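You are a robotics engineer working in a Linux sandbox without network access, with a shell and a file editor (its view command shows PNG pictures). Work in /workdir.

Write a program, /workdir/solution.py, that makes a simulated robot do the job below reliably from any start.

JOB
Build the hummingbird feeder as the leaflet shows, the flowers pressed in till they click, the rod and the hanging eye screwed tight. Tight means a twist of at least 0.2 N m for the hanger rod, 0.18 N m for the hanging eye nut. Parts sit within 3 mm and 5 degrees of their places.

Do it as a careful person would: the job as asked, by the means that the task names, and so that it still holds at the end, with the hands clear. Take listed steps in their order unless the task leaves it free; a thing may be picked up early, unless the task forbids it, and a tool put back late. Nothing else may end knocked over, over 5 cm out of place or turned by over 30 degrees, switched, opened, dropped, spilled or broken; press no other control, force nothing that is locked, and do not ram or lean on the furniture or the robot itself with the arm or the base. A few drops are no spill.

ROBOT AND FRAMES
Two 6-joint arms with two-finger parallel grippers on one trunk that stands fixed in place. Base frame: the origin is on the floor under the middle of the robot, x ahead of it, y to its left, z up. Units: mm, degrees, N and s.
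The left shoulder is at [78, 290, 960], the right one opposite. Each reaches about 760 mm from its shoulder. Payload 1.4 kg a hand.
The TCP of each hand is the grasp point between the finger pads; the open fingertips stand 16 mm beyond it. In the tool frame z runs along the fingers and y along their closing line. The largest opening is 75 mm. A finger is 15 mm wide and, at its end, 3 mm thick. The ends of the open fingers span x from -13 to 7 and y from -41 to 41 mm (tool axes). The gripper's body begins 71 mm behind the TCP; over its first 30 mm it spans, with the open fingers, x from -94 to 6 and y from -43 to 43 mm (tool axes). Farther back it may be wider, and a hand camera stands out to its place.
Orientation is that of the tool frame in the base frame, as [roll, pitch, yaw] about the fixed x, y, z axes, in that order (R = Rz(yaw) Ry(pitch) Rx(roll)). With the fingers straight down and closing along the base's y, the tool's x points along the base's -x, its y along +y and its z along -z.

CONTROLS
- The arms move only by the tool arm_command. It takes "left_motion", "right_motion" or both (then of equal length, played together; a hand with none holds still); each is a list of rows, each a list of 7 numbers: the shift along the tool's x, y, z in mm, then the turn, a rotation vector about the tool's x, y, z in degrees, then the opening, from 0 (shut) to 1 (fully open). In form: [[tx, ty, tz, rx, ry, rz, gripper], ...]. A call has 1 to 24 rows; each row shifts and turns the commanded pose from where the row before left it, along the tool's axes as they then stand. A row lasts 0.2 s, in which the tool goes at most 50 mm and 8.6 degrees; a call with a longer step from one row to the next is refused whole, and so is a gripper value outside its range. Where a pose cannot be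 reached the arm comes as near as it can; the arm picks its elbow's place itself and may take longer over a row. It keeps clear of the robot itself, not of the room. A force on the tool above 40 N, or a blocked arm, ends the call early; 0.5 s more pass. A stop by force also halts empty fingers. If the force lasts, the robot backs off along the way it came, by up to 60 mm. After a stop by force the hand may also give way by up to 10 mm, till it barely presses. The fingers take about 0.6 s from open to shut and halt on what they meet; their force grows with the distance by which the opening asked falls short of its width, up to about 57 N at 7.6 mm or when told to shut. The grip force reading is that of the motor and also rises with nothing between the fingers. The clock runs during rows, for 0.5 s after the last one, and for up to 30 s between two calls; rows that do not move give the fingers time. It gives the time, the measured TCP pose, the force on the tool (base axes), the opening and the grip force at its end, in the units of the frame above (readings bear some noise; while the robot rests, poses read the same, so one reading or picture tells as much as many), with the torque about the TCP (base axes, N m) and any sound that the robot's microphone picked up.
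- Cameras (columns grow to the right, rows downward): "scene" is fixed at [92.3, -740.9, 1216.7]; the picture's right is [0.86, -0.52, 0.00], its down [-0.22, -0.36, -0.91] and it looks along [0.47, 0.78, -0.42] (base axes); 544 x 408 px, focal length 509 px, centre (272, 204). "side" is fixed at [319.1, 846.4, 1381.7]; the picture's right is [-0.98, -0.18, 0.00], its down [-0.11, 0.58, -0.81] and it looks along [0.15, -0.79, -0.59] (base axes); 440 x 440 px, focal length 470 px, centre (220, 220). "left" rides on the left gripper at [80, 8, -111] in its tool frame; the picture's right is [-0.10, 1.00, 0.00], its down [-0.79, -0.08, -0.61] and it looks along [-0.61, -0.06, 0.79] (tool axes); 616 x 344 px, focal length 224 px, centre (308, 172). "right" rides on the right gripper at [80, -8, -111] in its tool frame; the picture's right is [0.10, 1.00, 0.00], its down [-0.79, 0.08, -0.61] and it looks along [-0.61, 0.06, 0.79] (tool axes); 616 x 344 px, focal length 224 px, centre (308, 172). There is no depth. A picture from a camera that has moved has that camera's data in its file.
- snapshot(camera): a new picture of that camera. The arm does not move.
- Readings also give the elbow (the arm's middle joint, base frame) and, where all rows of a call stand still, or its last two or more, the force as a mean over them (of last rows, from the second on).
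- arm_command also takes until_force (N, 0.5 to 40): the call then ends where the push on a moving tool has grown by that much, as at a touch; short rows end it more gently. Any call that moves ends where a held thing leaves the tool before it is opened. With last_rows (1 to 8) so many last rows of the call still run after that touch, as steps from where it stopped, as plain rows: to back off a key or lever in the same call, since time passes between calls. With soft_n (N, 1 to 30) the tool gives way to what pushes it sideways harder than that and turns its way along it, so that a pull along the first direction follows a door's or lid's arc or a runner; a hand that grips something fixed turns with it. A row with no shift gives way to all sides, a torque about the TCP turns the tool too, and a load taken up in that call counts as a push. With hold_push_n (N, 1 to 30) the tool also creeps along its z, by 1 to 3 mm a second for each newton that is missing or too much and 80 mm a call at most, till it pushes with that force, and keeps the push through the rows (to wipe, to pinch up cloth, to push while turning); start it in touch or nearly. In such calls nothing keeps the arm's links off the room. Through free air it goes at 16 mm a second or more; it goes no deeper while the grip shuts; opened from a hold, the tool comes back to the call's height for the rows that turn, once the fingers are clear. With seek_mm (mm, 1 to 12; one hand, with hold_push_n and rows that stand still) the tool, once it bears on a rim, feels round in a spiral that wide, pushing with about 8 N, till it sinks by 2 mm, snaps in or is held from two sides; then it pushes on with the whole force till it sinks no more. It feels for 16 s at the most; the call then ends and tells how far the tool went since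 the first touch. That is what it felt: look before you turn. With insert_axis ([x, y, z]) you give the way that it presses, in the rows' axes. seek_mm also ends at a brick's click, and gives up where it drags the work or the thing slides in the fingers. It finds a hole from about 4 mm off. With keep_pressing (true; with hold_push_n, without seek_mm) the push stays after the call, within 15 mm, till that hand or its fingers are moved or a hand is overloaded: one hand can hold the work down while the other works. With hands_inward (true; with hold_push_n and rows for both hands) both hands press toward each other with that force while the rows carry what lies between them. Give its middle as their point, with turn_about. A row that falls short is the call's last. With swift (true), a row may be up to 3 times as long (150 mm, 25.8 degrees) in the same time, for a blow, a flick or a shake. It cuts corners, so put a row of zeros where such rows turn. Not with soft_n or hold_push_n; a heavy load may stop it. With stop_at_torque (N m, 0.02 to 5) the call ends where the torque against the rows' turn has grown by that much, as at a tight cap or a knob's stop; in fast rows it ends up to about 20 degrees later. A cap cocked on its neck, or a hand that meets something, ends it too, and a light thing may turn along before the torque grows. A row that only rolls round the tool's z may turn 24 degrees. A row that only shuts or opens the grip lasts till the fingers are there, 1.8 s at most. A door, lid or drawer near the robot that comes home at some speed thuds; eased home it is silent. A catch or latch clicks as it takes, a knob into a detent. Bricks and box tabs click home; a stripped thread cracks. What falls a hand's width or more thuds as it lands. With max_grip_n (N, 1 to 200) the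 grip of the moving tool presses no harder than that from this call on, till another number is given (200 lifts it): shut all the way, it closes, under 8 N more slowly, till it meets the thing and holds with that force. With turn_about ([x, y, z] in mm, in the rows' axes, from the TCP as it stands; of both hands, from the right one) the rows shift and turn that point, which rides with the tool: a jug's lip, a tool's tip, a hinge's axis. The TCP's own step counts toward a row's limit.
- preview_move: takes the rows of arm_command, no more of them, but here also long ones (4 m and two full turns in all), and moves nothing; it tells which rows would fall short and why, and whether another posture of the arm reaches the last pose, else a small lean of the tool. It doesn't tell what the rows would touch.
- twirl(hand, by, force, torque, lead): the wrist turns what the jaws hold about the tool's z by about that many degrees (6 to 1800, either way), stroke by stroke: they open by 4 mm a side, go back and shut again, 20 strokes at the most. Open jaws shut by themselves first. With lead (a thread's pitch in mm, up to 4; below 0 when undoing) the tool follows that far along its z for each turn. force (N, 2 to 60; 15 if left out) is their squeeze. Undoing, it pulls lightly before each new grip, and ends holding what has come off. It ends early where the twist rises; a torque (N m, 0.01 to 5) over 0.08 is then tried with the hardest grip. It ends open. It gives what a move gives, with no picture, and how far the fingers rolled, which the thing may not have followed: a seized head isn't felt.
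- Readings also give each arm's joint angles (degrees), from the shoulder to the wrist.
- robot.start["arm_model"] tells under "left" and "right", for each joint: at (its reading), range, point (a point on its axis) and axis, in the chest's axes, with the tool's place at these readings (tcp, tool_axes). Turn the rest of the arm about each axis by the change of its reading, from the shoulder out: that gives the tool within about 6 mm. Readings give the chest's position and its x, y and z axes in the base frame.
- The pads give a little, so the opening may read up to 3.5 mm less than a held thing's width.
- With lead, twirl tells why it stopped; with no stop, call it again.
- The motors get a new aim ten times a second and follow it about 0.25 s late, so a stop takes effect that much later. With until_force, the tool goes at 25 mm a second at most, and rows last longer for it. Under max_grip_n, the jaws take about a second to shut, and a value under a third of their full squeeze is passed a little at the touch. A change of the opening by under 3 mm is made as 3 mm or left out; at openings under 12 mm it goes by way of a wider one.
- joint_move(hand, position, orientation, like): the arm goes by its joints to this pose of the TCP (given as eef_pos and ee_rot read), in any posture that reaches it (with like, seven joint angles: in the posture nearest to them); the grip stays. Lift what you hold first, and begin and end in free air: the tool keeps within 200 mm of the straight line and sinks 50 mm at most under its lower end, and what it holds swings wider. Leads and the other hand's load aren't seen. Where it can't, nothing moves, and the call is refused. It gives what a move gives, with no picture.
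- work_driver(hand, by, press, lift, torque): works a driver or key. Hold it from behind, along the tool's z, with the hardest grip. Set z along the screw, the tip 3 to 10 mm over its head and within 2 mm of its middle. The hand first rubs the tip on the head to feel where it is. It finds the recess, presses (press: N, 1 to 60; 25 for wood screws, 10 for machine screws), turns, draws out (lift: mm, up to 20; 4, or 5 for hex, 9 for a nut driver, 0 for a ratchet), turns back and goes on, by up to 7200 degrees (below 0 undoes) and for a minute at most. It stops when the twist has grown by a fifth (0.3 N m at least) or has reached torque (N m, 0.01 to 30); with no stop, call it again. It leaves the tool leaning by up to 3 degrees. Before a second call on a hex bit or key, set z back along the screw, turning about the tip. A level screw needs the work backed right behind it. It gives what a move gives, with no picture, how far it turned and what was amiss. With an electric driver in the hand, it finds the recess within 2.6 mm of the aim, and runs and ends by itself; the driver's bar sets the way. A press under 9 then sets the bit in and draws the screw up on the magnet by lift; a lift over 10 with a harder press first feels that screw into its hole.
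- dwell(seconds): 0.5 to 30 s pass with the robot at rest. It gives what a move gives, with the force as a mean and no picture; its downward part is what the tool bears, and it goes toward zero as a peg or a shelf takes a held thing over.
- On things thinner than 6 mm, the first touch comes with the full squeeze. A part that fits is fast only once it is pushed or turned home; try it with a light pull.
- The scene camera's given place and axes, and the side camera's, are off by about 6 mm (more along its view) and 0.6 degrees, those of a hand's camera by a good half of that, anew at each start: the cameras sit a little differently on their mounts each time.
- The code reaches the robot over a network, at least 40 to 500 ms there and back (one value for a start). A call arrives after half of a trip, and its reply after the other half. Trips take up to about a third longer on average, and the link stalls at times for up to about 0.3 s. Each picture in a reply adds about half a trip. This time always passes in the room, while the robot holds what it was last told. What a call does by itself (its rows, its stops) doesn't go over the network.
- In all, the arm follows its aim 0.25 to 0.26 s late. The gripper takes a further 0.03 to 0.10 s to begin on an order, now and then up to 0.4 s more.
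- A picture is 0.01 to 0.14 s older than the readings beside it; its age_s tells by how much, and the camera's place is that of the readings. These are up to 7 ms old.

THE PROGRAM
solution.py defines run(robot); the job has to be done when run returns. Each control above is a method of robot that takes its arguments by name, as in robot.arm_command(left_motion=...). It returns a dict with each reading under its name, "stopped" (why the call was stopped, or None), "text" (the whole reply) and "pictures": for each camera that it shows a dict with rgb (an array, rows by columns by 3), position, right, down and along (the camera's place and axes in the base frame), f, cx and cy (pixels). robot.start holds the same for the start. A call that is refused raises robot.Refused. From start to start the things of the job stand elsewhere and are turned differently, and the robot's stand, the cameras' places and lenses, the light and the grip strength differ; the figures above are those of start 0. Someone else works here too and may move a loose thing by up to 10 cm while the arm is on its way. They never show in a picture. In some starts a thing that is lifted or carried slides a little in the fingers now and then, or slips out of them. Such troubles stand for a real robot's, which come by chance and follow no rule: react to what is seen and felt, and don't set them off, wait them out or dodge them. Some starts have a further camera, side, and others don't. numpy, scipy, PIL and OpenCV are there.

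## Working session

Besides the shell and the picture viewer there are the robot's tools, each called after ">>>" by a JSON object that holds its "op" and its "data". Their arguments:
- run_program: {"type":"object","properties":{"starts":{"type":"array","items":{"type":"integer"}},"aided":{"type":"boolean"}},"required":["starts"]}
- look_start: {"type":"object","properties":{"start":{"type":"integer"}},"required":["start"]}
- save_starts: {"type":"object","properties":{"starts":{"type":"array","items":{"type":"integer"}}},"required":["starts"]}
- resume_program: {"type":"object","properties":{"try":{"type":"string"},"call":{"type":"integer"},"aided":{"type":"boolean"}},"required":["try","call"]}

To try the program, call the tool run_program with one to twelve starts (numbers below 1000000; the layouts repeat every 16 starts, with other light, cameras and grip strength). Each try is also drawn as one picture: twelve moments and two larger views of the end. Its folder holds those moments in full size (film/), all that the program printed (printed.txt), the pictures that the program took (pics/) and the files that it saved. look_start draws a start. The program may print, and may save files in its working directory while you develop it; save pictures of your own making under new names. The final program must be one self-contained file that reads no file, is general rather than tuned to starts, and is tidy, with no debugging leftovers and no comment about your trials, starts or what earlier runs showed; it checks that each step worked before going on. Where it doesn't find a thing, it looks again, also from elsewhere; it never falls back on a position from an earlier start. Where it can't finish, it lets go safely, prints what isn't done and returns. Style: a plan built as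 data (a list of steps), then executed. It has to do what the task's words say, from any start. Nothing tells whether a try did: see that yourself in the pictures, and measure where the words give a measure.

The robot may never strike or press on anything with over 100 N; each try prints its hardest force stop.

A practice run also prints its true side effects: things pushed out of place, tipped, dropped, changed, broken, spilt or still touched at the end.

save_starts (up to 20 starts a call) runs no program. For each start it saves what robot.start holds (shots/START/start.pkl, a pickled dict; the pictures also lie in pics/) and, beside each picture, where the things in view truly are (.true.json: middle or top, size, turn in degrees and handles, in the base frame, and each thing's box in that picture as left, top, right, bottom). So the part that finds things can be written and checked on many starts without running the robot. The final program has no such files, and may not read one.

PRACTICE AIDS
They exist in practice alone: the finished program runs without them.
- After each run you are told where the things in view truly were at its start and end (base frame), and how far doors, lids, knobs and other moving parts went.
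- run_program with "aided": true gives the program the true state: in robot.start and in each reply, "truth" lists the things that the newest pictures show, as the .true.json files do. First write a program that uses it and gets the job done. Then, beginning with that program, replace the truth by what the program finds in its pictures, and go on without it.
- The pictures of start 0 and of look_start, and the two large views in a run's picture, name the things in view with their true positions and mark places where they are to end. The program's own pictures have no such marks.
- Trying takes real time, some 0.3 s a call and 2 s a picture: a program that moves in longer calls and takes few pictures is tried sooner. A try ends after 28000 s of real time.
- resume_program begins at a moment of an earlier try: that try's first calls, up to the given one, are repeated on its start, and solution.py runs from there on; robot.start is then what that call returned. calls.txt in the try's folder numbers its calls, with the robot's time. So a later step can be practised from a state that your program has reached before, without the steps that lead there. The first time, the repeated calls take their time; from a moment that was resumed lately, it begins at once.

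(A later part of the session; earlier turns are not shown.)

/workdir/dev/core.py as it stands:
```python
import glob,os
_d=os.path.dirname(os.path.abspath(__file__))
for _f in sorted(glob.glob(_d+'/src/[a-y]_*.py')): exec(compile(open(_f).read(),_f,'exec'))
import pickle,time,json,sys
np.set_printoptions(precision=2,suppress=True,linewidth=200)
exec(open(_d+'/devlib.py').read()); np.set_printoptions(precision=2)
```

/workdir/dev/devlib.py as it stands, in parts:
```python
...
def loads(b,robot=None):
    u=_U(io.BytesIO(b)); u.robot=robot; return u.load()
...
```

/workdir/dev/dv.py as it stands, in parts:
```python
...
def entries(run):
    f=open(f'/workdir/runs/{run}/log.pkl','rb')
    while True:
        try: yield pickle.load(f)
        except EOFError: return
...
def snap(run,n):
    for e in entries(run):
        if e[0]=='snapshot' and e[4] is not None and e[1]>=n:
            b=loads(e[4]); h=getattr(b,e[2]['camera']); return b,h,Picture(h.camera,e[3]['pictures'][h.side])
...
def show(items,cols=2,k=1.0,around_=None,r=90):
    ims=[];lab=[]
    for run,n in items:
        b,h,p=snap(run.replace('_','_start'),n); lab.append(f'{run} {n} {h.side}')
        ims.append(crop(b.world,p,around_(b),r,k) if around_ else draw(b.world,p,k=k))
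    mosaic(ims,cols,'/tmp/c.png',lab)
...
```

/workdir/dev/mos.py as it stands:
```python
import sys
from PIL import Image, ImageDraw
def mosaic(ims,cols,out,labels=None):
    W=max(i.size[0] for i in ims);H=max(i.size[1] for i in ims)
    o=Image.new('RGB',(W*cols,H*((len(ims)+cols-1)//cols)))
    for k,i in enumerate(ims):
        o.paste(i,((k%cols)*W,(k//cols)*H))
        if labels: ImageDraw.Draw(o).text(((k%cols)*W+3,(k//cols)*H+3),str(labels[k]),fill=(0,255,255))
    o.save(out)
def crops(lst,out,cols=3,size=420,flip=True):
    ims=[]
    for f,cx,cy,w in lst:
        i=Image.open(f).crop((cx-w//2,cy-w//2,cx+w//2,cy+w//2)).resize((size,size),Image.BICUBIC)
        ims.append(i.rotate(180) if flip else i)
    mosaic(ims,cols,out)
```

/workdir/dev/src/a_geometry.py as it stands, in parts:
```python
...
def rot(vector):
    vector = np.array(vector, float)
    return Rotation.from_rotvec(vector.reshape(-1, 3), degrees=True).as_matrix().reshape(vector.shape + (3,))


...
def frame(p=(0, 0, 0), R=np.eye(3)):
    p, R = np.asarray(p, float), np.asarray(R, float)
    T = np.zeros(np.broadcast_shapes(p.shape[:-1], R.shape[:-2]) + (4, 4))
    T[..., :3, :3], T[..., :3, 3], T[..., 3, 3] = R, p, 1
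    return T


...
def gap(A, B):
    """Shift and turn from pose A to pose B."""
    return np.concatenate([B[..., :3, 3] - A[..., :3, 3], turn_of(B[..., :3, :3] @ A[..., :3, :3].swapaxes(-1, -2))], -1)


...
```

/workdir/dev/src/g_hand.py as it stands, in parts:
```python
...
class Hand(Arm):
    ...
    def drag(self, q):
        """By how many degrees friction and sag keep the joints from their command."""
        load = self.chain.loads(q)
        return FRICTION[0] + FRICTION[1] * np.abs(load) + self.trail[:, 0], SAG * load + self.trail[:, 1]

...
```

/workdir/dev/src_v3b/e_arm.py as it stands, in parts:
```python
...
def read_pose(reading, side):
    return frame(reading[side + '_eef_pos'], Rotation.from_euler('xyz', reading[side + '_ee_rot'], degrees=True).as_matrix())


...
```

```bash
cd /workdir/dev; Q=1 ./lg 016_3 242 326 170 | grep -v study; cat src/e_arm.py
```

```text
242 released True 1.71 1.12 0.9 -0.59 True TRUE basin [447,327,778] yaw -150 tilt 0 | flower [0,45,42] yaw -31 tilt 0 | flower [-44,0,42] yaw 151 tilt 0
242 CHECKPOINT 7
242 STEP press in flower 2 True
242 . move left [459.8,201.1,873.5] 10.0 spare 1.7
244 confirm flower 1.0 [460.1,204.9,746.0] 0.02
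244 fetch flower [460.1,204.9,746.0] ('left',(1.3),0)
244 . move left [459.3,206.2,825.5] 0.02 spare 0.88
254 took flower 28.3 [5.7,-1.9,3.2,5.8,2.7,1.0]
254 . move left [482.9,331.3,837.6] 6.4 spare 0.44
260 aim 11.58 [-6.0,-0.2,2.6] tilt 2.01 ricofl
263 aim 10.71 [-2.0,0.5,0.9] tilt 0.91 ricofl
264 . trim [0.0,0.0,0.0,0.45,0.0,-0.7] [0.05,0.26,-0.0,0.77,-0.01,-0.32]
266 aim 9.69 [0.8,0.8,-0.4] tilt 0.98 ricofl
267 . trim [0.0,-0.0,0.0,-0.22,0.0,-0.95] [0.07,0.07,0.07,-0.13,0.04,-0.82]
269 aim 9.26 [1.2,0.6,-0.5] tilt 1.32 ricofl
270 . trim [0.0,-0.0,0.0,-0.31,0.0,-0.73] [0.03,0.35,-0.19,-0.07,0.07,-0.69]
272 aim 7.81 [0.6,0.3,-0.3] tilt 1.55 ricofl
276 dipped 2.29 aside 2.91 tilt 1.79 TRUE basin [447,327,778] yaw -150 tilt 0 | flower [0,45,42] yaw -31 tilt 0 | flower [-44,0,42] yaw 151 tilt 0 | flower [49,0,50] yaw 
280 dipped 2.68 aside 6.83 tilt 1.73 TRUE basin [447,327,778] yaw -150 tilt 0 | flower [0,45,42] yaw -31 tilt 0 | flower [-44,0,42] yaw 151 tilt 0 | flower [52,0,50] yaw 
284 aim 8.63 [-5.5,2.1,2.4] tilt 0.56 ricofl
287 aim 8.82 [-6.3,1.5,2.7] tilt 0.69 ricofl
290 aim 9.6 [-6.8,1.1,2.9] tilt 0.81 ricofl
293 aim 8.92 [-5.4,0.4,2.3] tilt 0.5 ricofl
294 . trim [0.0,0.0,0.0,1.25,0.0,-0.54] [-0.02,-0.11,0.32,1.7,0.1,-0.3]
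296 aim 10.14 [1.9,-0.6,-0.8] tilt 1.34 ricofl
297 . trim [0.0,-0.0,0.0,-0.41,0.0,0.78] [-0.04,-0.12,0.21,-0.16,-0.02,0.88]
299 aim 9.91 [1.8,0.0,-0.8] tilt 1.13 ricofl
303 dipped 1.93 aside 5.51 tilt 1.31 TRUE basin [447,327,778] yaw -150 tilt 0 | flower [-1,45,42] yaw -31 tilt 0 | flower [-44,0,42] yaw 151 tilt 0 | flower [51,1,50] yaw
307 aim 8.42 [-6.4,-0.2,2.8] tilt 0.5 ricofl
310 aim 8.51 [-6.4,1.6,2.7] tilt 0.61 ricofl
313 aim 10.93 [-8.3,1.2,3.5] tilt 1.22 ricofl
316 aim 11.13 [-8.2,1.1,3.4] tilt 1.28 ricofl
319 aim 10.12 [-6.6,0.5,2.8] tilt 0.87 ricofl
322 aim 8.94 [-7.0,-0.2,3.0] tilt 0.94 ricofl
326 dipped 2.17 aside 15.04 tilt 0.27 TRUE basin [447,328,778] yaw -150 tilt 0 | flower [-1,44,42] yaw -30 tilt 0 | flower [-44,-1,42] yaw 152 tilt 0 | flower [61,1,50] y


# ---------------------------------------------------------------- arms

JOINTS = [0, 1, 3, 4, 5, 6]
LEAST_BEND = 28.5


def read_pose(reading, side):
    return frame(reading[side + '_eef_pos'], Rotation.from_euler('xyz', reading[side + '_ee_rot'], degrees=True).as_matrix())


class Chain:
    """An arm as its motors know it. Takes one set of joint angles or many."""

    def __init__(self, start, side):
        model, chest = start['arm_model'][side], np.array(start['chest position'], float)
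        self.zero, self.limits = np.array(model['at'])[JOINTS], np.array(model['range'], float)[JOINTS].T
        self.limits[0, 2] = LEAST_BEND
        self.points, self.axes = np.array(model['point'])[JOINTS] + chest, unit(np.array(model['axis'])[JOINTS])
        self.tool = frame(model['tcp'] + chest, nearest_rotation(model['tool_axes']))
        self.twists = np.zeros((6, 4, 4))
        self.twists[:, :3, :3] = np.cross(np.eye(3), self.axes[:, None])
        self.twists[:, :3, 3] = np.cross(self.points, self.axes)

    def links(self, q):
        """The tool's pose, and a point and the axis of each joint."""
        a = np.radians(q - self.zero)[..., None, None]
        E = np.eye(4) + np.sin(a) * self.twists + (1 - np.cos(a)) * (self.twists @ self.twists)
        for i in range(1, 6):
            E[..., i, :, :] = E[..., i - 1, :, :] @ E[..., i, :, :]
        R = E[..., :3, :3]
        return E[..., 5, :, :] @ self.tool, (R @ self.points[..., None])[..., 0] + E[..., :3, 3], (R @ self.axes[..., None])[..., 0]

    def jacobian(self, q):
        T, points, axes = self.links(q)
        return T, np.concatenate([np.radians(np.cross(axes, T[..., None, :3, 3] - points)), axes], -1).swapaxes(-1, -2)

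    def loads(self, q):
        """How hard the gripper's weight pulls on each joint."""
        T, points, axes = self.links(q)
        return (np.cross(put(T, (-40, 0, -80))[..., None, :] - points, -UP) * axes).sum(-1) / 160

    def solve(self, T, q):
        """Joint angles near q for the pose, and by how much they miss it."""
        q = np.broadcast_to(np.maximum(q, self.limits[0] - 12), T.shape[:-2] + (6,))
        for _ in range(14):
            F, J = self.jacobian(q)
            miss = gap(F, T)
            if np.abs(miss).max() < 2e-3:
                break
            Jt = J.swapaxes(-1, -2)
            step = np.linalg.solve(Jt @ J + 1e-3 * np.eye(6), Jt @ miss[..., None])[..., 0]
            q = q + step * np.minimum(1, 35 / (np.abs(step).max(-1, keepdims=True) + 1e-9))
            q = np.clip(q, self.limits[0] - 12, self.limits[1] + 12)
        return q, np.abs(miss).max(-1)


class Arm:
    """An arm as it truly stands: its joints are offset, have play and bend under the gripper's weight."""
    PLAY = np.array([0.12, 0.06, 0.06, 0.08, 0.1, 0.15])

    def __init__(self, world, start, side):
        self.world, self.side, self.chain = world, side, Chain(start, side)
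        self.offset = world.unknowns([1.0, 1.0, 1.0, 1.8, 1.8, 4.0])
        self.play = world.unknowns(self.PLAY)
        self.bend = world.unknowns([0, 0.12, 0.12, 0.3, 0.4, 0], np.array([0, 0.05, 0.08, 0.7, 0.5, 0]))
        self.shoulder = Body(world, None, frame(self.chain.points[0]), [2, 2, 2, 0.6, 0.6, 0])
        picture = start['pictures'][side]
        eye = frame(picture['position'], nearest_rotation([picture['right'], picture['down'], picture['along']]))
        self.camera = Body(world, self, inv(read_pose(start, side)) @ eye, [3, 3, 3, 0.35, 0.35, 0.35])
        self.q = self.chain.zero
        self.read(start)
        world.arms.append(self)

    def read(self, reading):
        """Takes in a reading; the tool's pose in it is finer than its joint angles."""
        q = np.array(reading[self.side + '_joint angles'])[JOINTS]
        T, J = self.chain.jacobian(q)
        weight = np.array([0.3, 0.3, 0.3, 1, 1, 1])
        J = weight[:, None] * J
        q = q + np.linalg.solve(J.T @ J + np.eye(6), J.T @ (weight * gap(T, read_pose(reading, self.side))))
        travel, world = np.abs(q - self.q), self.world
        kept = np.ones(len(world.state))
        kept[self.play] = np.exp(-np.maximum(travel - 0.04, 0) / 1.0)
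        world.state, world.spread = world.state * kept, world.spread * np.outer(kept, kept)
        world.spread[self.play, self.play] += self.PLAY ** 2 * (1 - kept[self.play] ** 2)
        world.spread[self.offset, self.offset] += 4e-5 * travel
        self.q, self.load, self.width, self.memo = q, self.chain.loads(q), reading[self.side + '_grip_width'], None

    def errors(self, load):
        state = self.world.state
        return state[self.offset] + state[self.play] + state[self.bend] * load

    @property
    def mount(self):
        return self.shoulder.local @ inv(self.shoulder.base)

    def pose_at(self, q):
        return self.mount @ self.chain.links(q + self.errors(self.chain.loads(q)))[0]

    def kinematics(self):
        key = self.world.state[self.offset[0]:self.shoulder.at[-1] + 1].tobytes()
        if self.memo is None or self.memo[0] != key:
            T, J = self.chain.jacobian(self.q + self.errors(self.load))
            self.memo = key, self.mount @ T, J
        return self.memo[1:]

    @property
    def pose(self):
        return self.kinematics()[0]

    def jacobian(self):
        T, by_joint = self.kinematics()
        J = lever(T[:3, 3] - self.shoulder.place) @ self.shoulder.jacobian()
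        J[:, self.offset] = J[:, self.play] = by_joint
        J[:, self.bend] = by_joint * self.load
        return J

    def solve(self, T, near=None):
        """Joint readings that put the tool truly at T, and how far they stay from the joints' ends."""
        q, miss = self.chain.solve(inv(self.mount) @ T, self.q if near is None else near)
        q = q - self.errors(self.chain.loads(q - self.errors(0)))
        room = np.minimum(q - self.chain.limits[0], self.chain.limits[1] - q).min(-1)
        return q, np.where(miss < 0.1, room, -99.0)

    def blocks(self, pose=None, width=None):
        pose, width = self.pose if pose is None else pose, self.width if width is None else width
        jaws = [pose @ frame((0, side * width / 2, 0), np.diag([1.0, side, 1.0])) for side in (1, -1)]
        return [(jaw, block) for jaw in jaws for block in FINGER] + [(pose, block) for block in PALM]
```

```bash
cd /workdir/dev; cat > /tmp/a.py <<'E'
from dv import *
show([('016_3',183),('016_3',186),('016_3',245),('016_3',248),('016_3',254),('016_3',259)],cols=2,k=1.3)
E
rm -f /tmp/c.png; python3 - < /tmp/a.py
```

```text
(no output)
```

View /tmp/c.png

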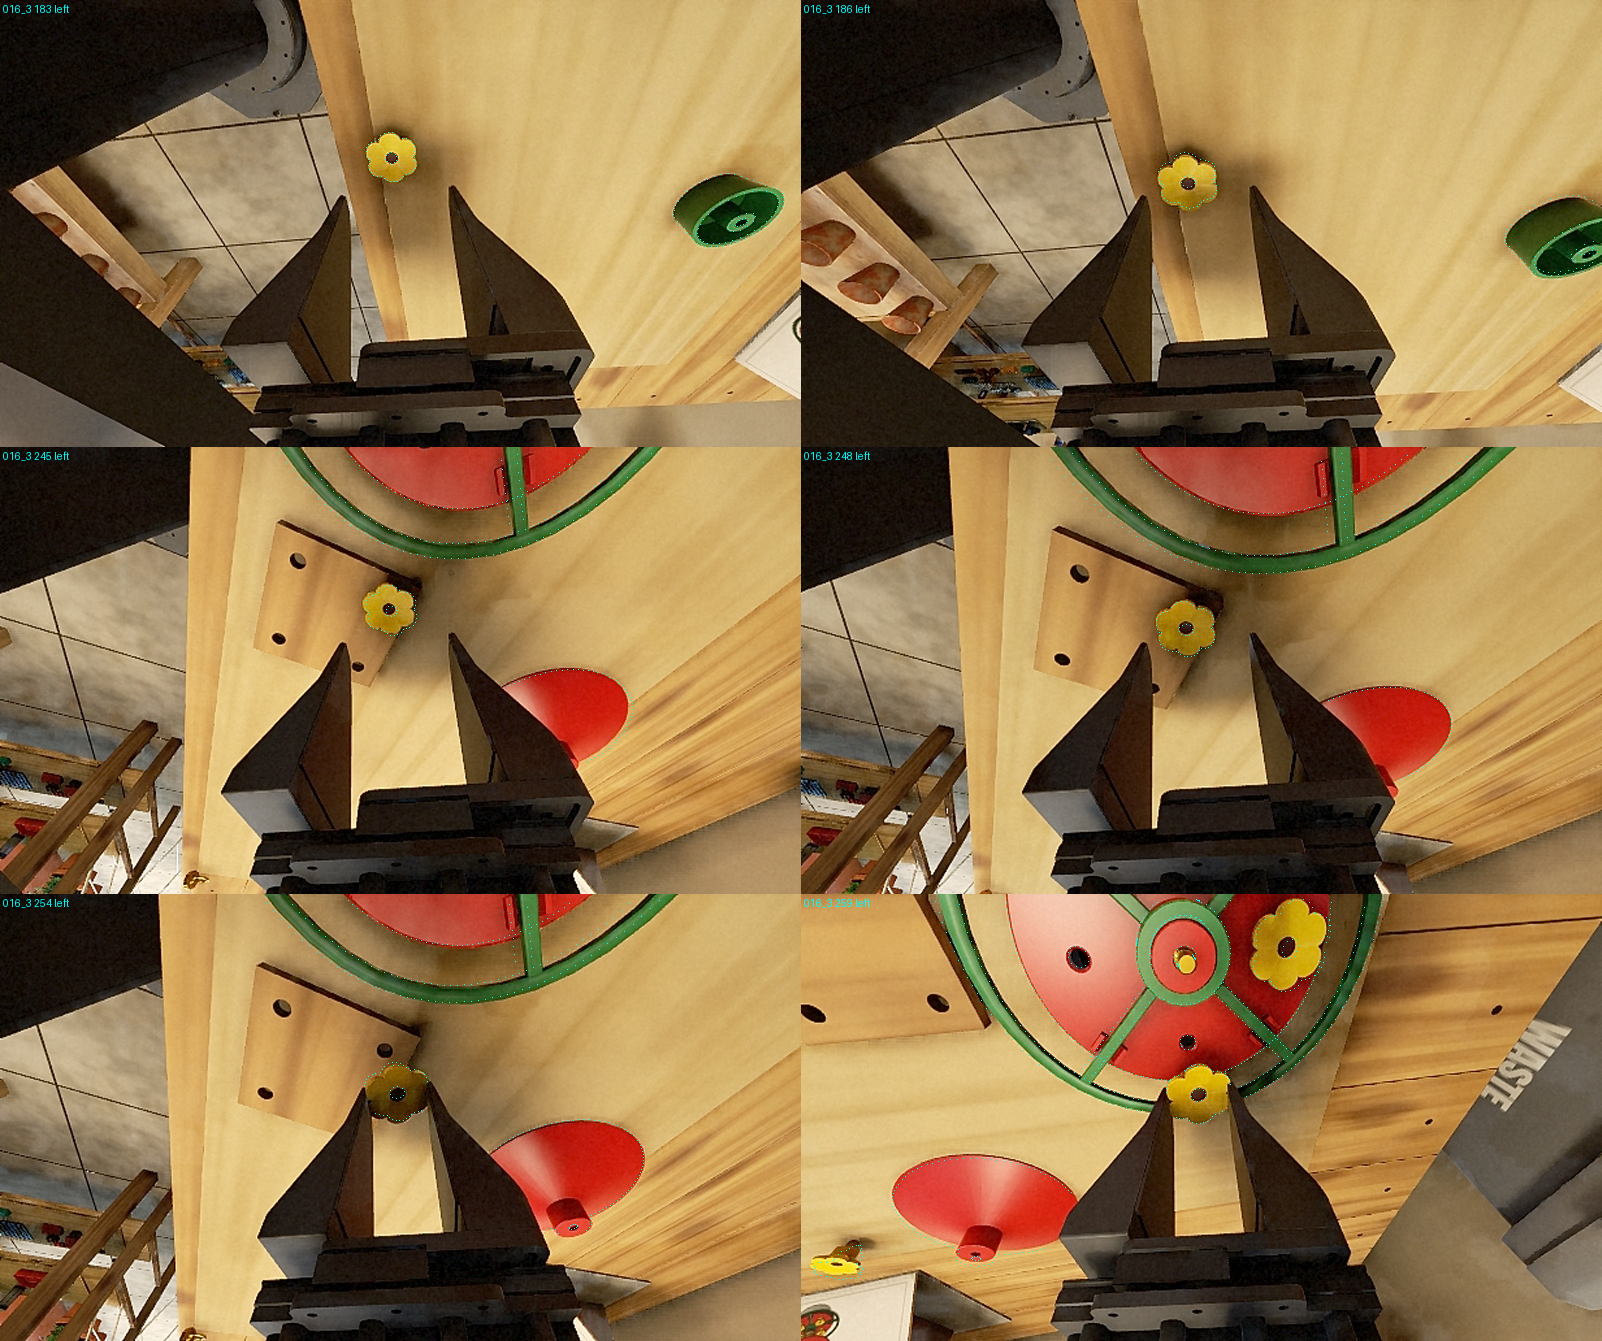

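```bash
cd /workdir/dev; cat > /tmp/a.py <<'E'
from dv import *
np.set_printoptions(precision=2,suppress=True,linewidth=200)
for run,ns in (('016_start3',(10,50,100,183,186,245,248,254,259,283,286,289,292,306,309,312,321,325)),('016_start0',(100,185,245)),('016_start11',(120,135,340,410))):
  for n in ns:
    b,h,p=snap(run,n); h=b.left
    print(run,n,'fric',h.friction,'sag',h.drag(h.q)[1],'cmd-q',h.command-h.q)
  print(h.q,h.trail.T)
E
python3 - < /tmp/a.py
```

```text
016_start3 10 fric [0.26 1.41 0.54 0.75 0.66 0.76] sag [-0.06 -0.39 -0.07 -0.07  0.    0.06] cmd-q [-0.16  0.79 -0.12 -0.93  0.75 -0.89]
016_start3 50 fric [0.31 1.54 0.48 0.63 0.66 0.79] sag [-0.19 -0.46 -0.24  0.01  0.    0.04] cmd-q [-0.36 -2.08 -1.03  0.81 -0.1  -0.69]
016_start3 100 fric [0.23 1.28 0.64 0.61 0.66 0.69] sag [-0.06 -0.29 -0.31  0.09 -0.    0.09] cmd-q [ 0.24 -1.47 -1.21  1.12  0.73  0.58]
016_start3 183 fric [0.45 1.77 0.49 0.66 0.9  0.65] sag [-0.11 -0.85  0.35 -0.51 -0.05 -0.02] cmd-q [ 0.49 -1.01  4.65 -3.92  1.14 -0.26]
016_start3 186 fric [0.45 1.78 0.56 0.7  0.9  0.65] sag [-0.11 -0.85  0.46 -0.6  -0.05 -0.02] cmd-q [ 0.54 -4.62  5.74 -3.66  1.05  0.94]
016_start3 245 fric [0.52 1.49 0.54 0.67 0.69 0.52] sag [-0.15 -1.33  1.43 -1.64 -0.07 -0.09] cmd-q [ 0.69 -0.86  2.63 -1.64 -0.67 -0.61]
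016_start3 248 fric [0.52 1.46 0.58 0.71 0.69 0.52] sag [-0.15 -1.42  1.53 -1.73 -0.07 -0.09] cmd-q [ 0.6  -0.43  4.1  -2.89  0.57 -0.53]
016_start3 254 fric [0.52 1.52 0.58 0.68 0.69 0.52] sag [-0.15 -1.57  1.72 -1.88 -0.07 -0.09] cmd-q [ 0.4  -4.2   3.13 -2.12  0.63 -0.41]
016_start3 259 fric [0.47 1.57 0.52 0.68 0.68 0.54] sag [-0.06 -1.65  1.89 -1.88 -0.1  -0.05] cmd-q [ 0.44 -0.45  2.75 -2.31  0.78  0.71]
016_start3 283 fric [0.47 1.58 0.57 0.68 0.68 0.55] sag [-0.06 -1.65  2.   -1.87 -0.1  -0.02] cmd-q [ 0.32 -4.57  5.25 -3.29  0.75  0.7 ]
016_start3 286 fric [0.47 1.58 0.57 0.68 0.68 0.55] sag [-0.06 -1.65  2.   -1.87 -0.1  -0.02] cmd-q [-0.42 -4.07  4.32 -2.7   0.5   0.44]
016_start3 289 fric [0.47 1.58 0.57 0.68 0.68 0.55] sag [-0.06 -1.65  1.99 -1.87 -0.1  -0.02] cmd-q [-0.68 -4.27  4.92 -2.9   0.48  0.46]
016_start3 292 fric [0.47 1.58 0.57 0.68 0.68 0.55] sag [-0.06 -1.65  2.   -1.87 -0.1  -0.02] cmd-q [-0.63 -4.27  4.69 -3.02  0.5   0.46]
016_start3 306 fric [0.47 1.59 0.57 0.68 0.68 0.55] sag [-0.06 -1.66  2.   -1.87 -0.1  -0.02] cmd-q [ 0.25 -4.76  5.69 -3.48  0.34 -1.07]
016_start3 309 fric [0.47 1.59 0.57 0.68 0.68 0.55] sag [-0.06 -1.66  1.99 -1.87 -0.1  -0.02] cmd-q [ 0.27 -4.72  5.45 -3.36  0.33 -0.85]
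016_start3 312 fric [0.47 1.59 0.57 0.68 0.68 0.55] sag [-0.06 -1.66  1.99 -1.88 -0.1  -0.02] cmd-q [-0.42 -4.34  5.25 -2.95  0.56 -0.51]
016_start3 321 fric [0.47 1.59 0.57 0.68 0.68 0.55] sag [-0.06 -1.66  1.99 -1.87 -0.1  -0.02] cmd-q [-0.47 -4.29  4.72 -2.72  0.48 -0.57]
016_start3 325 fric [0.47 1.59 0.57 0.68 0.68 0.55] sag [-0.06 -1.66  2.   -1.87 -0.1  -0.02] cmd-q [-0.45  0.01  4.1  -3.09  0.38 -0.56]
[  0.4   56.6   59.17  62.58 102.9    7.08] [[ 0.19 -0.08 -0.22 -0.04  0.02 -0.15]
 [-0.06 -1.41  2.23 -1.87 -0.1  -0.02]]
016_start0 100 fric [0.29 1.29 0.88 0.74 0.6  0.6 ] sag [ 0.02 -0.37  0.02 -0.2   0.04  0.03] cmd-q [ 0.26  0.8   1.04 -0.89 -0.33 -0.84]
016_start0 185 fric [0.28 1.59 0.73 0.58 0.57 0.6 ] sag [-0.02 -0.43  0.4  -0.4  -0.   -0.08] cmd-q [-0.3  -1.79  0.5   0.42 -0.52  0.35]
016_start0 245 fric [0.28 1.58 0.73 0.58 0.57 0.6 ] sag [-0.02 -0.43  0.4  -0.4  -0.   -0.08] cmd-q [ 0.03 -2.07  1.1  -0.98  0.61 -0.84]
[ -2.69  41.67  85.25  48.68  88.91 -17.72] [[ 0.    0.08 -0.04 -0.14 -0.09 -0.1 ]
 [-0.02 -0.21  0.62 -0.39 -0.   -0.08]]
016_start11 120 fric [0.36 1.46 0.86 0.72 0.76 0.7 ] sag [ 0.14 -0.2  -0.28 -0.04 -0.01  0.04] cmd-q [ 0.76  0.84  0.34 -0.75 -0.81 -0.61]
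016_start11 135 fric [0.4  1.67 0.77 0.67 0.78 0.7 ] sag [ 0.11 -0.29 -0.16  0.17  0.03  0.03] cmd-q [-0.45  1.03 -0.06  0.06 -0.67 -0.7 ]
016_start11 340 fric [0.37 1.61 0.68 0.58 0.63 0.79] sag [ 0.11 -0.85 -0.42  0.08  0.25  0.08] cmd-q [ 0.01  0.4  -0.28 -0.19 -0.14  1.14]
016_start11 410 fric [0.37 1.82 0.89 0.49 0.62 0.76] sag [ 0.16 -0.79 -0.83  0.24  0.3   0.04] cmd-q [ 0.5   0.18 -1.34 -1.04 -0.32 -0.64]
[ 20.36  43.32  82.15  43.65  75.93 -46.08] [[ 0.09  0.23  0.07 -0.24 -0.04  0.06]
 [ 0.16 -0.55 -0.59  0.28  0.3   0.04]]
```

```bash
cd /workdir/dev; cat > /tmp/a.py <<'E'
from dv import *
np.set_printoptions(precision=1,suppress=True,linewidth=200)
for e in entries('016_start3'):
    if e[1]<100: continue
    if e[1]>183: break
    if e[0]=='snapshot' and e[4] is not None and e[2]['camera']=='left':
        h=loads(e[4]).left; print(e[1],'   cmd-q',h.command-h.q,'q',h.q)
    elif e[0]=='arm_command':
        t=e[3]['text'].split('\n'); print(e[1],[k for k in e[2]],len(list(e[2].values())[0]),t[0][:200])
E
python3 - < /tmp/a.py | head -120
```

```text
100 ['left_motion'] 7 time: 174.8
101 ['left_motion'] 6 time: 176.9
102 ['left_motion'] 3 time: 178.6
103 ['left_motion'] 9 time: 181.2
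104 ['left_motion'] 6 time: 183.3
105    cmd-q [ 0.2 -1.5 -1.2  1.1  0.7  0.6] q [-3.3 19.4 88.  60.3 90.6  3. ]
106 ['left_motion'] 9 time: 186.7
107    cmd-q [ 0.5 -2.1  1.5 -1.  -0.6 -0.2] q [ 23.3  15.6 110.   42.1  90.2   3.8]
108 ['left_motion'] 11 time: 192.8
109    cmd-q [ 0.7 -1.8  2.6 -2.9  0.9  0.8] q [ 27.7  -0.4 157.6 -15.6  97.   12.5]
110 ['left_motion'] 8 time: 195.8
111    cmd-q [ 0.5  0.4  1.  -2.8  1.  -0.4] q [ 27.5  11.4 155.5 -24.8  97.5  11.3]
112 ['left_motion'] 7 time: 198.7
113 ['left_motion', 'max_grip_n'] 1 time: 200.8
114 ['left_motion'] 7 time: 203.1
115    cmd-q [ 0.  -1.7  1.  -1.4  0.8 -0.3] q [ 27.    8.8 151.  -17.1  97.5  10.5]
116 ['left_motion', 'swift'] 17 time: 208.4
117    cmd-q [-1.   0.6  0.9 -1.6 -1.5 -0.4] q [-26.6  41.5  90.4  55.4  67.2  73.7]
119 ['left_motion'] 7 time: 212.1
120    cmd-q [-1.   0.5  2.3 -1.8 -1.4 -1.4] q [-26.8  42.9  90.4  52.8  67.2  73.5]
122 ['left_motion'] 5 time: 215.3
123    cmd-q [-1.  -2.1  2.3 -0.9  0.4 -1.3] q [-26.8  42.7  90.4  54.8  68.9  73.4]
125 ['left_motion'] 5 time: 218.5
126    cmd-q [-0.9 -2.1  2.3 -1.7 -1.1 -1.2] q [-26.9  42.7  90.4  54.2  68.8  73.3]
128 ['left_motion'] 5 time: 221.8
129    cmd-q [-0.9 -2.1  2.3 -1.9 -1.4 -1.2] q [-26.9  42.7  90.4  53.7  68.8  73.3]
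131 ['left_motion'] 5 time: 225.0
132    cmd-q [-0.9 -2.   2.3 -2.1 -1.6 -1.3] q [-26.9  42.7  90.4  53.7  68.8  73.3]
134 ['left_motion'] 5 time: 228.2
135    cmd-q [-0.9 -2.   2.2 -1.8 -1.6 -1.3] q [-26.9  42.6  90.4  53.2  68.5  73.3]
137 ['left_motion'] 6 time: 231.7
138    cmd-q [-0.6  1.7  1.1 -1.4 -0.3 -0.7] q [-26.8  44.4  90.   53.6  67.9  73.4]
141 ['left_motion'] 10 time: 236.5
142    cmd-q [-0.7  1.2  2.1 -2.4 -1.  -0.8] q [-26.7  44.9  89.   54.5  68.6  73.5]
145 ['left_motion'] 5 time: 240.2
146 ['left_motion'] 6 time: 242.3
147    cmd-q [-0.8 -2.9  3.  -2.  -1.1  0. ] q [-26.8  41.4  92.9  49.5  67.8  75.2]
149 ['left_motion'] 5 time: 245.6
150    cmd-q [-0.7 -2.8  2.8 -1.9 -1.  -1. ] q [-26.8  41.1  93.   49.4  67.8  75.2]
152 ['left_motion'] 6 time: 248.9
153    cmd-q [-0.7 -2.4  2.2 -1.5 -0.9 -0.7] q [-26.8  40.7  93.6  49.   67.8  75.1]
155 ['left_motion'] 5 time: 252.2
156    cmd-q [-0.7 -2.4  2.2 -0.4  0.4 -0.8] q [-26.8  40.6  93.7  51.1  68.8  75.2]
158 ['left_motion'] 5 time: 255.5
159    cmd-q [-0.7 -2.3  2.1 -1.5 -1.1 -0.8] q [-26.8  40.6  93.7  51.   68.7  75.2]
161 ['left_motion'] 5 time: 258.8
162    cmd-q [-0.7 -2.3  2.2 -1.8 -1.2 -0.8] q [-26.9  40.6  93.7  50.6  68.7  75.2]
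164 ['left_motion'] 6 time: 262.2
165    cmd-q [-0.5  1.2  1.2 -1.4 -0.2 -0.6] q [-26.8  42.8  93.2  50.9  67.9  75.2]
168 ['left_motion'] 10 time: 267.0
169    cmd-q [-0.5  0.7  1.3 -1.5 -1.4 -0.8] q [-26.7  43.4  93.1  51.1  69.1  75.3]
172 ['left_motion'] 10 time: 271.9
173    cmd-q [-0.5  0.4  1.9 -2.4 -1.7 -0.8] q [-26.8  43.7  92.5  51.9  69.4  75.4]
175 ['left_motion'] 10 time: 276.4
176 ['left_motion'] 3 time: 278.0
177 ['left_motion'] 9 time: 280.7
178    cmd-q [-1.1 -2.9  1.1 -0.6  0.5 -1.4] q [-28.   42.6  83.9  62.4  70.1  73.9]
181 ['right_motion', 'swift'] 13 time: 286.0
183 ['right_motion', 'swift'] 13 time: 291.9
```

```bash
cd /workdir/dev; cat > /tmp/a.py <<'E'
from dv import *
np.set_printoptions(precision=1,suppress=True,linewidth=200)
T={}
for e in entries('016_start3'):
    if e[0]=='start':
        st=e[3]; T={s:read_pose(st,s) for s in ('left','right')}; print(np.array(st['arm_model']['left']['range']).tolist())
    if e[1]>190: break
    if e[0]=='arm_command' and 'left_motion' in e[2]:
        for r in e[2]['left_motion']: T['left']=T['left']@frame(r[:3],rot(r[3:6]))
        g=gap(T['left'],read_pose(e[3],'left'))
        if e[1]>85: print(e[1],g,np.array(e[3]['left_joint angles']),np.array(e[3]['left_contact_force']),[l[:150] for l in e[3]['text'].split('\n') if not l.startswith(('time','left_','right_','chest'))][:2])
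E
python3 - < /tmp/a.py | head -120
```

```text
[[-148.0, 173.0], [-88.0, 118.0], [0.0, 0.0], [2.0, 175.0], [-88.0, 88.0], [2.0, 178.0], [-118.0, 118.0]]
90 [ 3.4  3.6  7.5 -0.4 -1.3  1.3] [29.9 48.3  0.  59.  62.6 89.6  0.5] [-2.7  0.7 -0.4] ["left joints allow a turn about the tool's z of: [120.0, -120.0]"]
92 [ 4.5 -1.8 14.5 -1.5 -1.1  1.2] [30.5 50.7  0.  62.  57.  89.7  0.1] [ 0.6 -0.4  1.6] ["left joints allow a turn about the tool's z of: [120.0, -120.0]"]
94 [ 3.3 -1.7 13.4 -1.3 -0.9  0.9] [30.6 52.5  0.  63.3 54.4 89.8 -0.1] [-1.5  1.2  0.9] ["left joints allow a turn about the tool's z of: [120.0, -120.0]"]
95 [ 2.7 -1.6 12.6 -1.2 -0.8  0.9] [30.6 52.6  0.  63.3 54.4 89.8 -0.1] [-2.6  2.4  2. ] ["left joints allow a turn about the tool's z of: [120.0, -120.0]"]
96 [ -7.7   4.  -28.5   1.2   3.4   0.7] [30.5 51.9  0.  59.9 60.  89.8 -0.2] [-0.5 -0.1 -3.9] ["left joints allow a turn about the tool's z of: [120.0, -120.0]"]
98 [-4.4  0.2  2.3 -0.2  0.1  0.4] [-3.8 30.1  0.  97.8 43.2 90.4 -1.8] [-0.6 -0.4 -0.5] ["left joints allow a turn about the tool's z of: [120.0, -120.0]"]
100 [ 0.5  7.3  5.5  0.9 -0.4 -0. ] [-3.5 32.2  0.  98.5 39.8 90.  -1.6] [-0.6  0.5 -1.4] ["left joints allow a turn about the tool's z of: [120.0, -120.0]"]
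101 [ 3.4  3.5 11.1  0.8 -1.5 -0.4] [-3.5 32.8  0.  98.6 39.6 89.9 -1.5] [-2.7  0.1  2.8] ["left joints allow a turn about the tool's z of: [120.0, -120.0]"]
102 [-1.6  0.4 -2.   0.1  0.3 -0.1] [-3.6 32.7  0.  98.6 39.7 90.  -1.5] [-0.8  0.2  1.1] ["left joints allow a turn about the tool's z of: [120.0, -120.0]"]
103 [ -4.7   0.7 -14.3   0.1   1.9  -0. ] [-3.6 27.9  0.  95.3 48.  90.  -1.6] [ 0.8  0.2 -0.3] ["left joints allow a turn about the tool's z of: [120.0, -120.0]"]
104 [ -0.5  -0.2 -14.4  -0.6   1.6  -0.5] [-3.3 19.4  0.  88.  60.3 90.6  3. ] [ 0.1  0.3 -1.4] ["left joints allow a turn about the tool's z of: [120.0, -120.0]"]
106 [ 3.1  3.6 -5.4  1.1  1.3  0.9] [ 23.3  15.6   0.  110.   42.1  90.2   3.8] [ 2.6 -0.7  0.3] ["left joints allow a turn about the tool's z of: [120.0, -120.0]"]
108 [ 4.1 -0.2 -2.1  0.8  1.9 -0.4] [ 27.7  -0.4   0.  157.6 -15.6  97.   12.5] [ 2.3 -0.1 -0.3] ["left joints allow a turn about the tool's z of: [140.0, 0.0]"]
110 [-1.4  0.3 -0.1 -0.3  1.7  0.3] [ 27.5  11.5   0.  155.5 -24.8  97.5  11.3] [-1.5  1.   1.2] ["left joints allow a turn about the tool's z of: [130.0, -110.0]"]
112 [-3.7 -2.1 -0.6 -0.2  1.6 -0.3] [ 27.2  17.5   0.  154.1 -29.2  97.6  10.6] [-1.1 -0.2  1.3] ["left joints allow a turn about the tool's z of: [130.0, -110.0]"]
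113 [-2.1 -2.4 -0.1 -0.2  1.4 -0.3] [ 27.2  17.6   0.  153.9 -29.2  97.6  10.6] [-2.2 -0.1  1.2] ["left joints allow a turn about the tool's z of: [130.0, -110.0]"]
114 [-3.6 -0.8 -7.5  0.2  2.2 -0.3] [ 27.    8.9   0.  151.  -17.1  97.6  10.5] [ 0.1 -0.5 -2.7] ["left joints allow a turn about the tool's z of: [130.0, -110.0]"]
116 [ 0.6 -3.2  4.8  1.3  1.  -0.8] [-26.6  41.5   0.   90.4  55.3  67.2  73.7] [-3.3 -1.8  1.4] ["left joints allow a turn about the tool's z of: [200.0, -40.0]"]
119 [8.  0.1 8.8 1.5 0.4 0.2] [-26.8  42.9   0.   90.4  52.8  67.2  73.5] [0.3 0.4 1.3] ["left joints allow a turn about the tool's z of: [200.0, -40.0]"]
122 [ 7.3 -4.6 -4.9 -0.7  0.9  0.3] [-26.8  42.8   0.   90.4  54.8  68.9  73.4] [ 0.9  1.1 -0.3] ["left joints allow a turn about the tool's z of: [200.0, -40.0]"]
125 [ 2.7 -2.4 -6.7  0.3  2.3  0.1] [-26.9  42.7   0.   90.4  54.2  68.8  73.3] [ 1.9  0.6 -0.6] ["left joints allow a turn about the tool's z of: [200.0, -40.0]"]
128 [ 1.5 -2.4 -7.   0.3  2.6  0.1] [-26.9  42.7   0.   90.4  53.7  68.8  73.3] [ 1.8  0.4 -1.2] ["left joints allow a turn about the tool's z of: [200.0, -40.0]"]
131 [ 0.6 -2.2 -7.2  0.5  2.9  0.2] [-26.9  42.7   0.   90.4  53.7  68.8  73.3] [ 0.7  0.2 -1.7] ["left joints allow a turn about the tool's z of: [200.0, -40.0]"]
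134 [ 1.8 -1.5 -7.3  0.6  2.6  0.2] [-26.9  42.6   0.   90.4  53.2  68.5  73.3] [ 1.6  0.5 -1.4] ["left joints allow a turn about the tool's z of: [200.0, -40.0]"]
137 [ 6.2 -0.4 14.1  0.9 -0.8  0. ] [-26.8  44.5   0.   90.   53.5  67.9  73.4] [-3.1 -1.2  2.9] ["left joints allow a turn about the tool's z of: [200.0, -40.0]"]
141 [ 6.7  1.  13.9  1.3 -0.1 -0.1] [-26.7  44.9   0.   89.   54.5  68.6  73.5] [-1.3 -0.6  3.1] ["left joints allow a turn about the tool's z of: [200.0, -40.0]"]
145 [ -0.8  -4.1 -12.1  -0.6   1.9   0. ] [-26.5  44.8   0.   87.8  55.7  67.9  73.5] [ 0.  -0.2 -0.9] ["left joints allow a turn about the tool's z of: [200.0, -40.0]"]
146 [ 2.8 -1.5 -9.8  0.2  2.2 -0.8] [-26.8  41.5   0.   92.9  49.5  67.8  75.2] [ 2.9  1.5 -2. ] ["left joints allow a turn about the tool's z of: [200.0, -40.0]"]
149 [ 3.6 -1.2 -9.  -0.1  2.5  0.1] [-26.8  41.1   0.   93.   49.4  67.8  75.2] [ 2.2  1.  -1.7] ["left joints allow a turn about the tool's z of: [200.0, -40.0]"]
152 [ 2.4 -1.6 -8.8  0.   2.2 -0. ] [-26.8  40.7   0.   93.6  49.   67.8  75.1] [ 1.7  0.4 -1.2] ["left joints allow a turn about the tool's z of: [200.0, -40.0]"]
155 [ 7.6 -2.5 -6.7 -0.7  0.6  0.1] [-26.8  40.7   0.   93.7  51.1  68.8  75.2] [ 2.8  1.9 -0.8] ["left joints allow a turn about the tool's z of: [200.0, -40.0]"]
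158 [ 1.8 -1.5 -8.5  0.1  2.3 -0.1] [-26.8  40.6   0.   93.7  50.9  68.7  75.2] [ 2.3  1.  -0.5] ["left joints allow a turn about the tool's z of: [200.0, -40.0]"]
161 [ 0.8 -1.3 -8.7  0.1  2.5 -0. ] [-26.8  40.6   0.   93.7  50.6  68.7  75.2] [ 2.   1.3 -0.6] ["left joints allow a turn about the tool's z of: [200.0, -40.0]"]
164 [ 5.8 -0.3 11.8  0.6 -0.6  0.1] [-26.7  42.9   0.   93.2  50.9  67.9  75.2] [-0.9 -1.3  1.3] ["left joints allow a turn about the tool's z of: [200.0, -40.0]"]
168 [3.5 1.4 6.7 1.5 0.4 0. ] [-26.7  43.4   0.   93.1  51.1  69.1  75.3] [0.2 0.6 1. ] ["left joints allow a turn about the tool's z of: [200.0, -40.0]"]
172 [2.8 2.5 7.1 1.4 1.1 0. ] [-26.8  43.7   0.   92.5  51.9  69.4  75.4] [-2.4  0.1  0.5] ["left joints allow a turn about the tool's z of: [200.0, -40.0]"]
175 [5.3 2.4 4.5 1.2 1.  0. ] [-26.7  44.5   0.   91.8  51.9  69.2  75.4] [0.3 1.  2.7] ["left joints allow a turn about the tool's z of: [200.0, -40.0]", 'heard: snap']
176 [ 2.2 -0.4 -0.5  0.2  0.3 -0.2] [-26.4  44.4   0.   91.1  52.1  69.4  75.5] [-2.6  0.  -0.2] ["left joints allow a turn about the tool's z of: [200.0, -40.0]"]
177 [  2.2  -8.9 -13.6  -1.6   2.3   0.3] [-28.   42.7   0.   83.9  62.4  70.1  73.9] [-0.1 -1.2 -0.4] ["left joints allow a turn about the tool's z of: [200.0, -40.0]"]
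184 [ 1.   0.  11.1 -0.4  1.1  0.7] [ 52.2  65.4   0.   36.9  74.7  89.2 -36.3] [-2.3  2.8  0.4] ["left joints allow a turn about the tool's z of: [80.0, -160.0]"]
186 [  1.4   2.  -14.4   1.5   2.3  -0.5] [ 52.3  66.6   0.   41.8  68.5  89.4 -36.1] [ 4.5 -4.4  0.2] ["left joints allow a turn about the tool's z of: [80.0, -160.0]"]
188 [ 3.7  1.8 -8.1  0.8  1.8 -0.3] [ 52.3  66.8   0.   44.   65.2  89.4 -36.1] [ 2.3 -3.1 -0.5] ["left joints allow a turn about the tool's z of: [80.0, -160.0]"]
189 [ 3.3  0.5 -7.   0.7  1.8 -0.4] [ 52.4  66.8   0.   44.   65.2  89.4 -36.1] [ 2.2 -2.7 -0.7] ["left joints allow a turn about the tool's z of: [80.0, -160.0]"]
190 [ 3.3 -0.  -6.5  0.6  1.7 -0.4] [ 52.4  66.8   0.   43.9  65.2  89.4 -36.1] [ 2.8 -2.5 -0.3] ["left joints allow a turn about the tool's z of: [80.0, -160.0]"]
```

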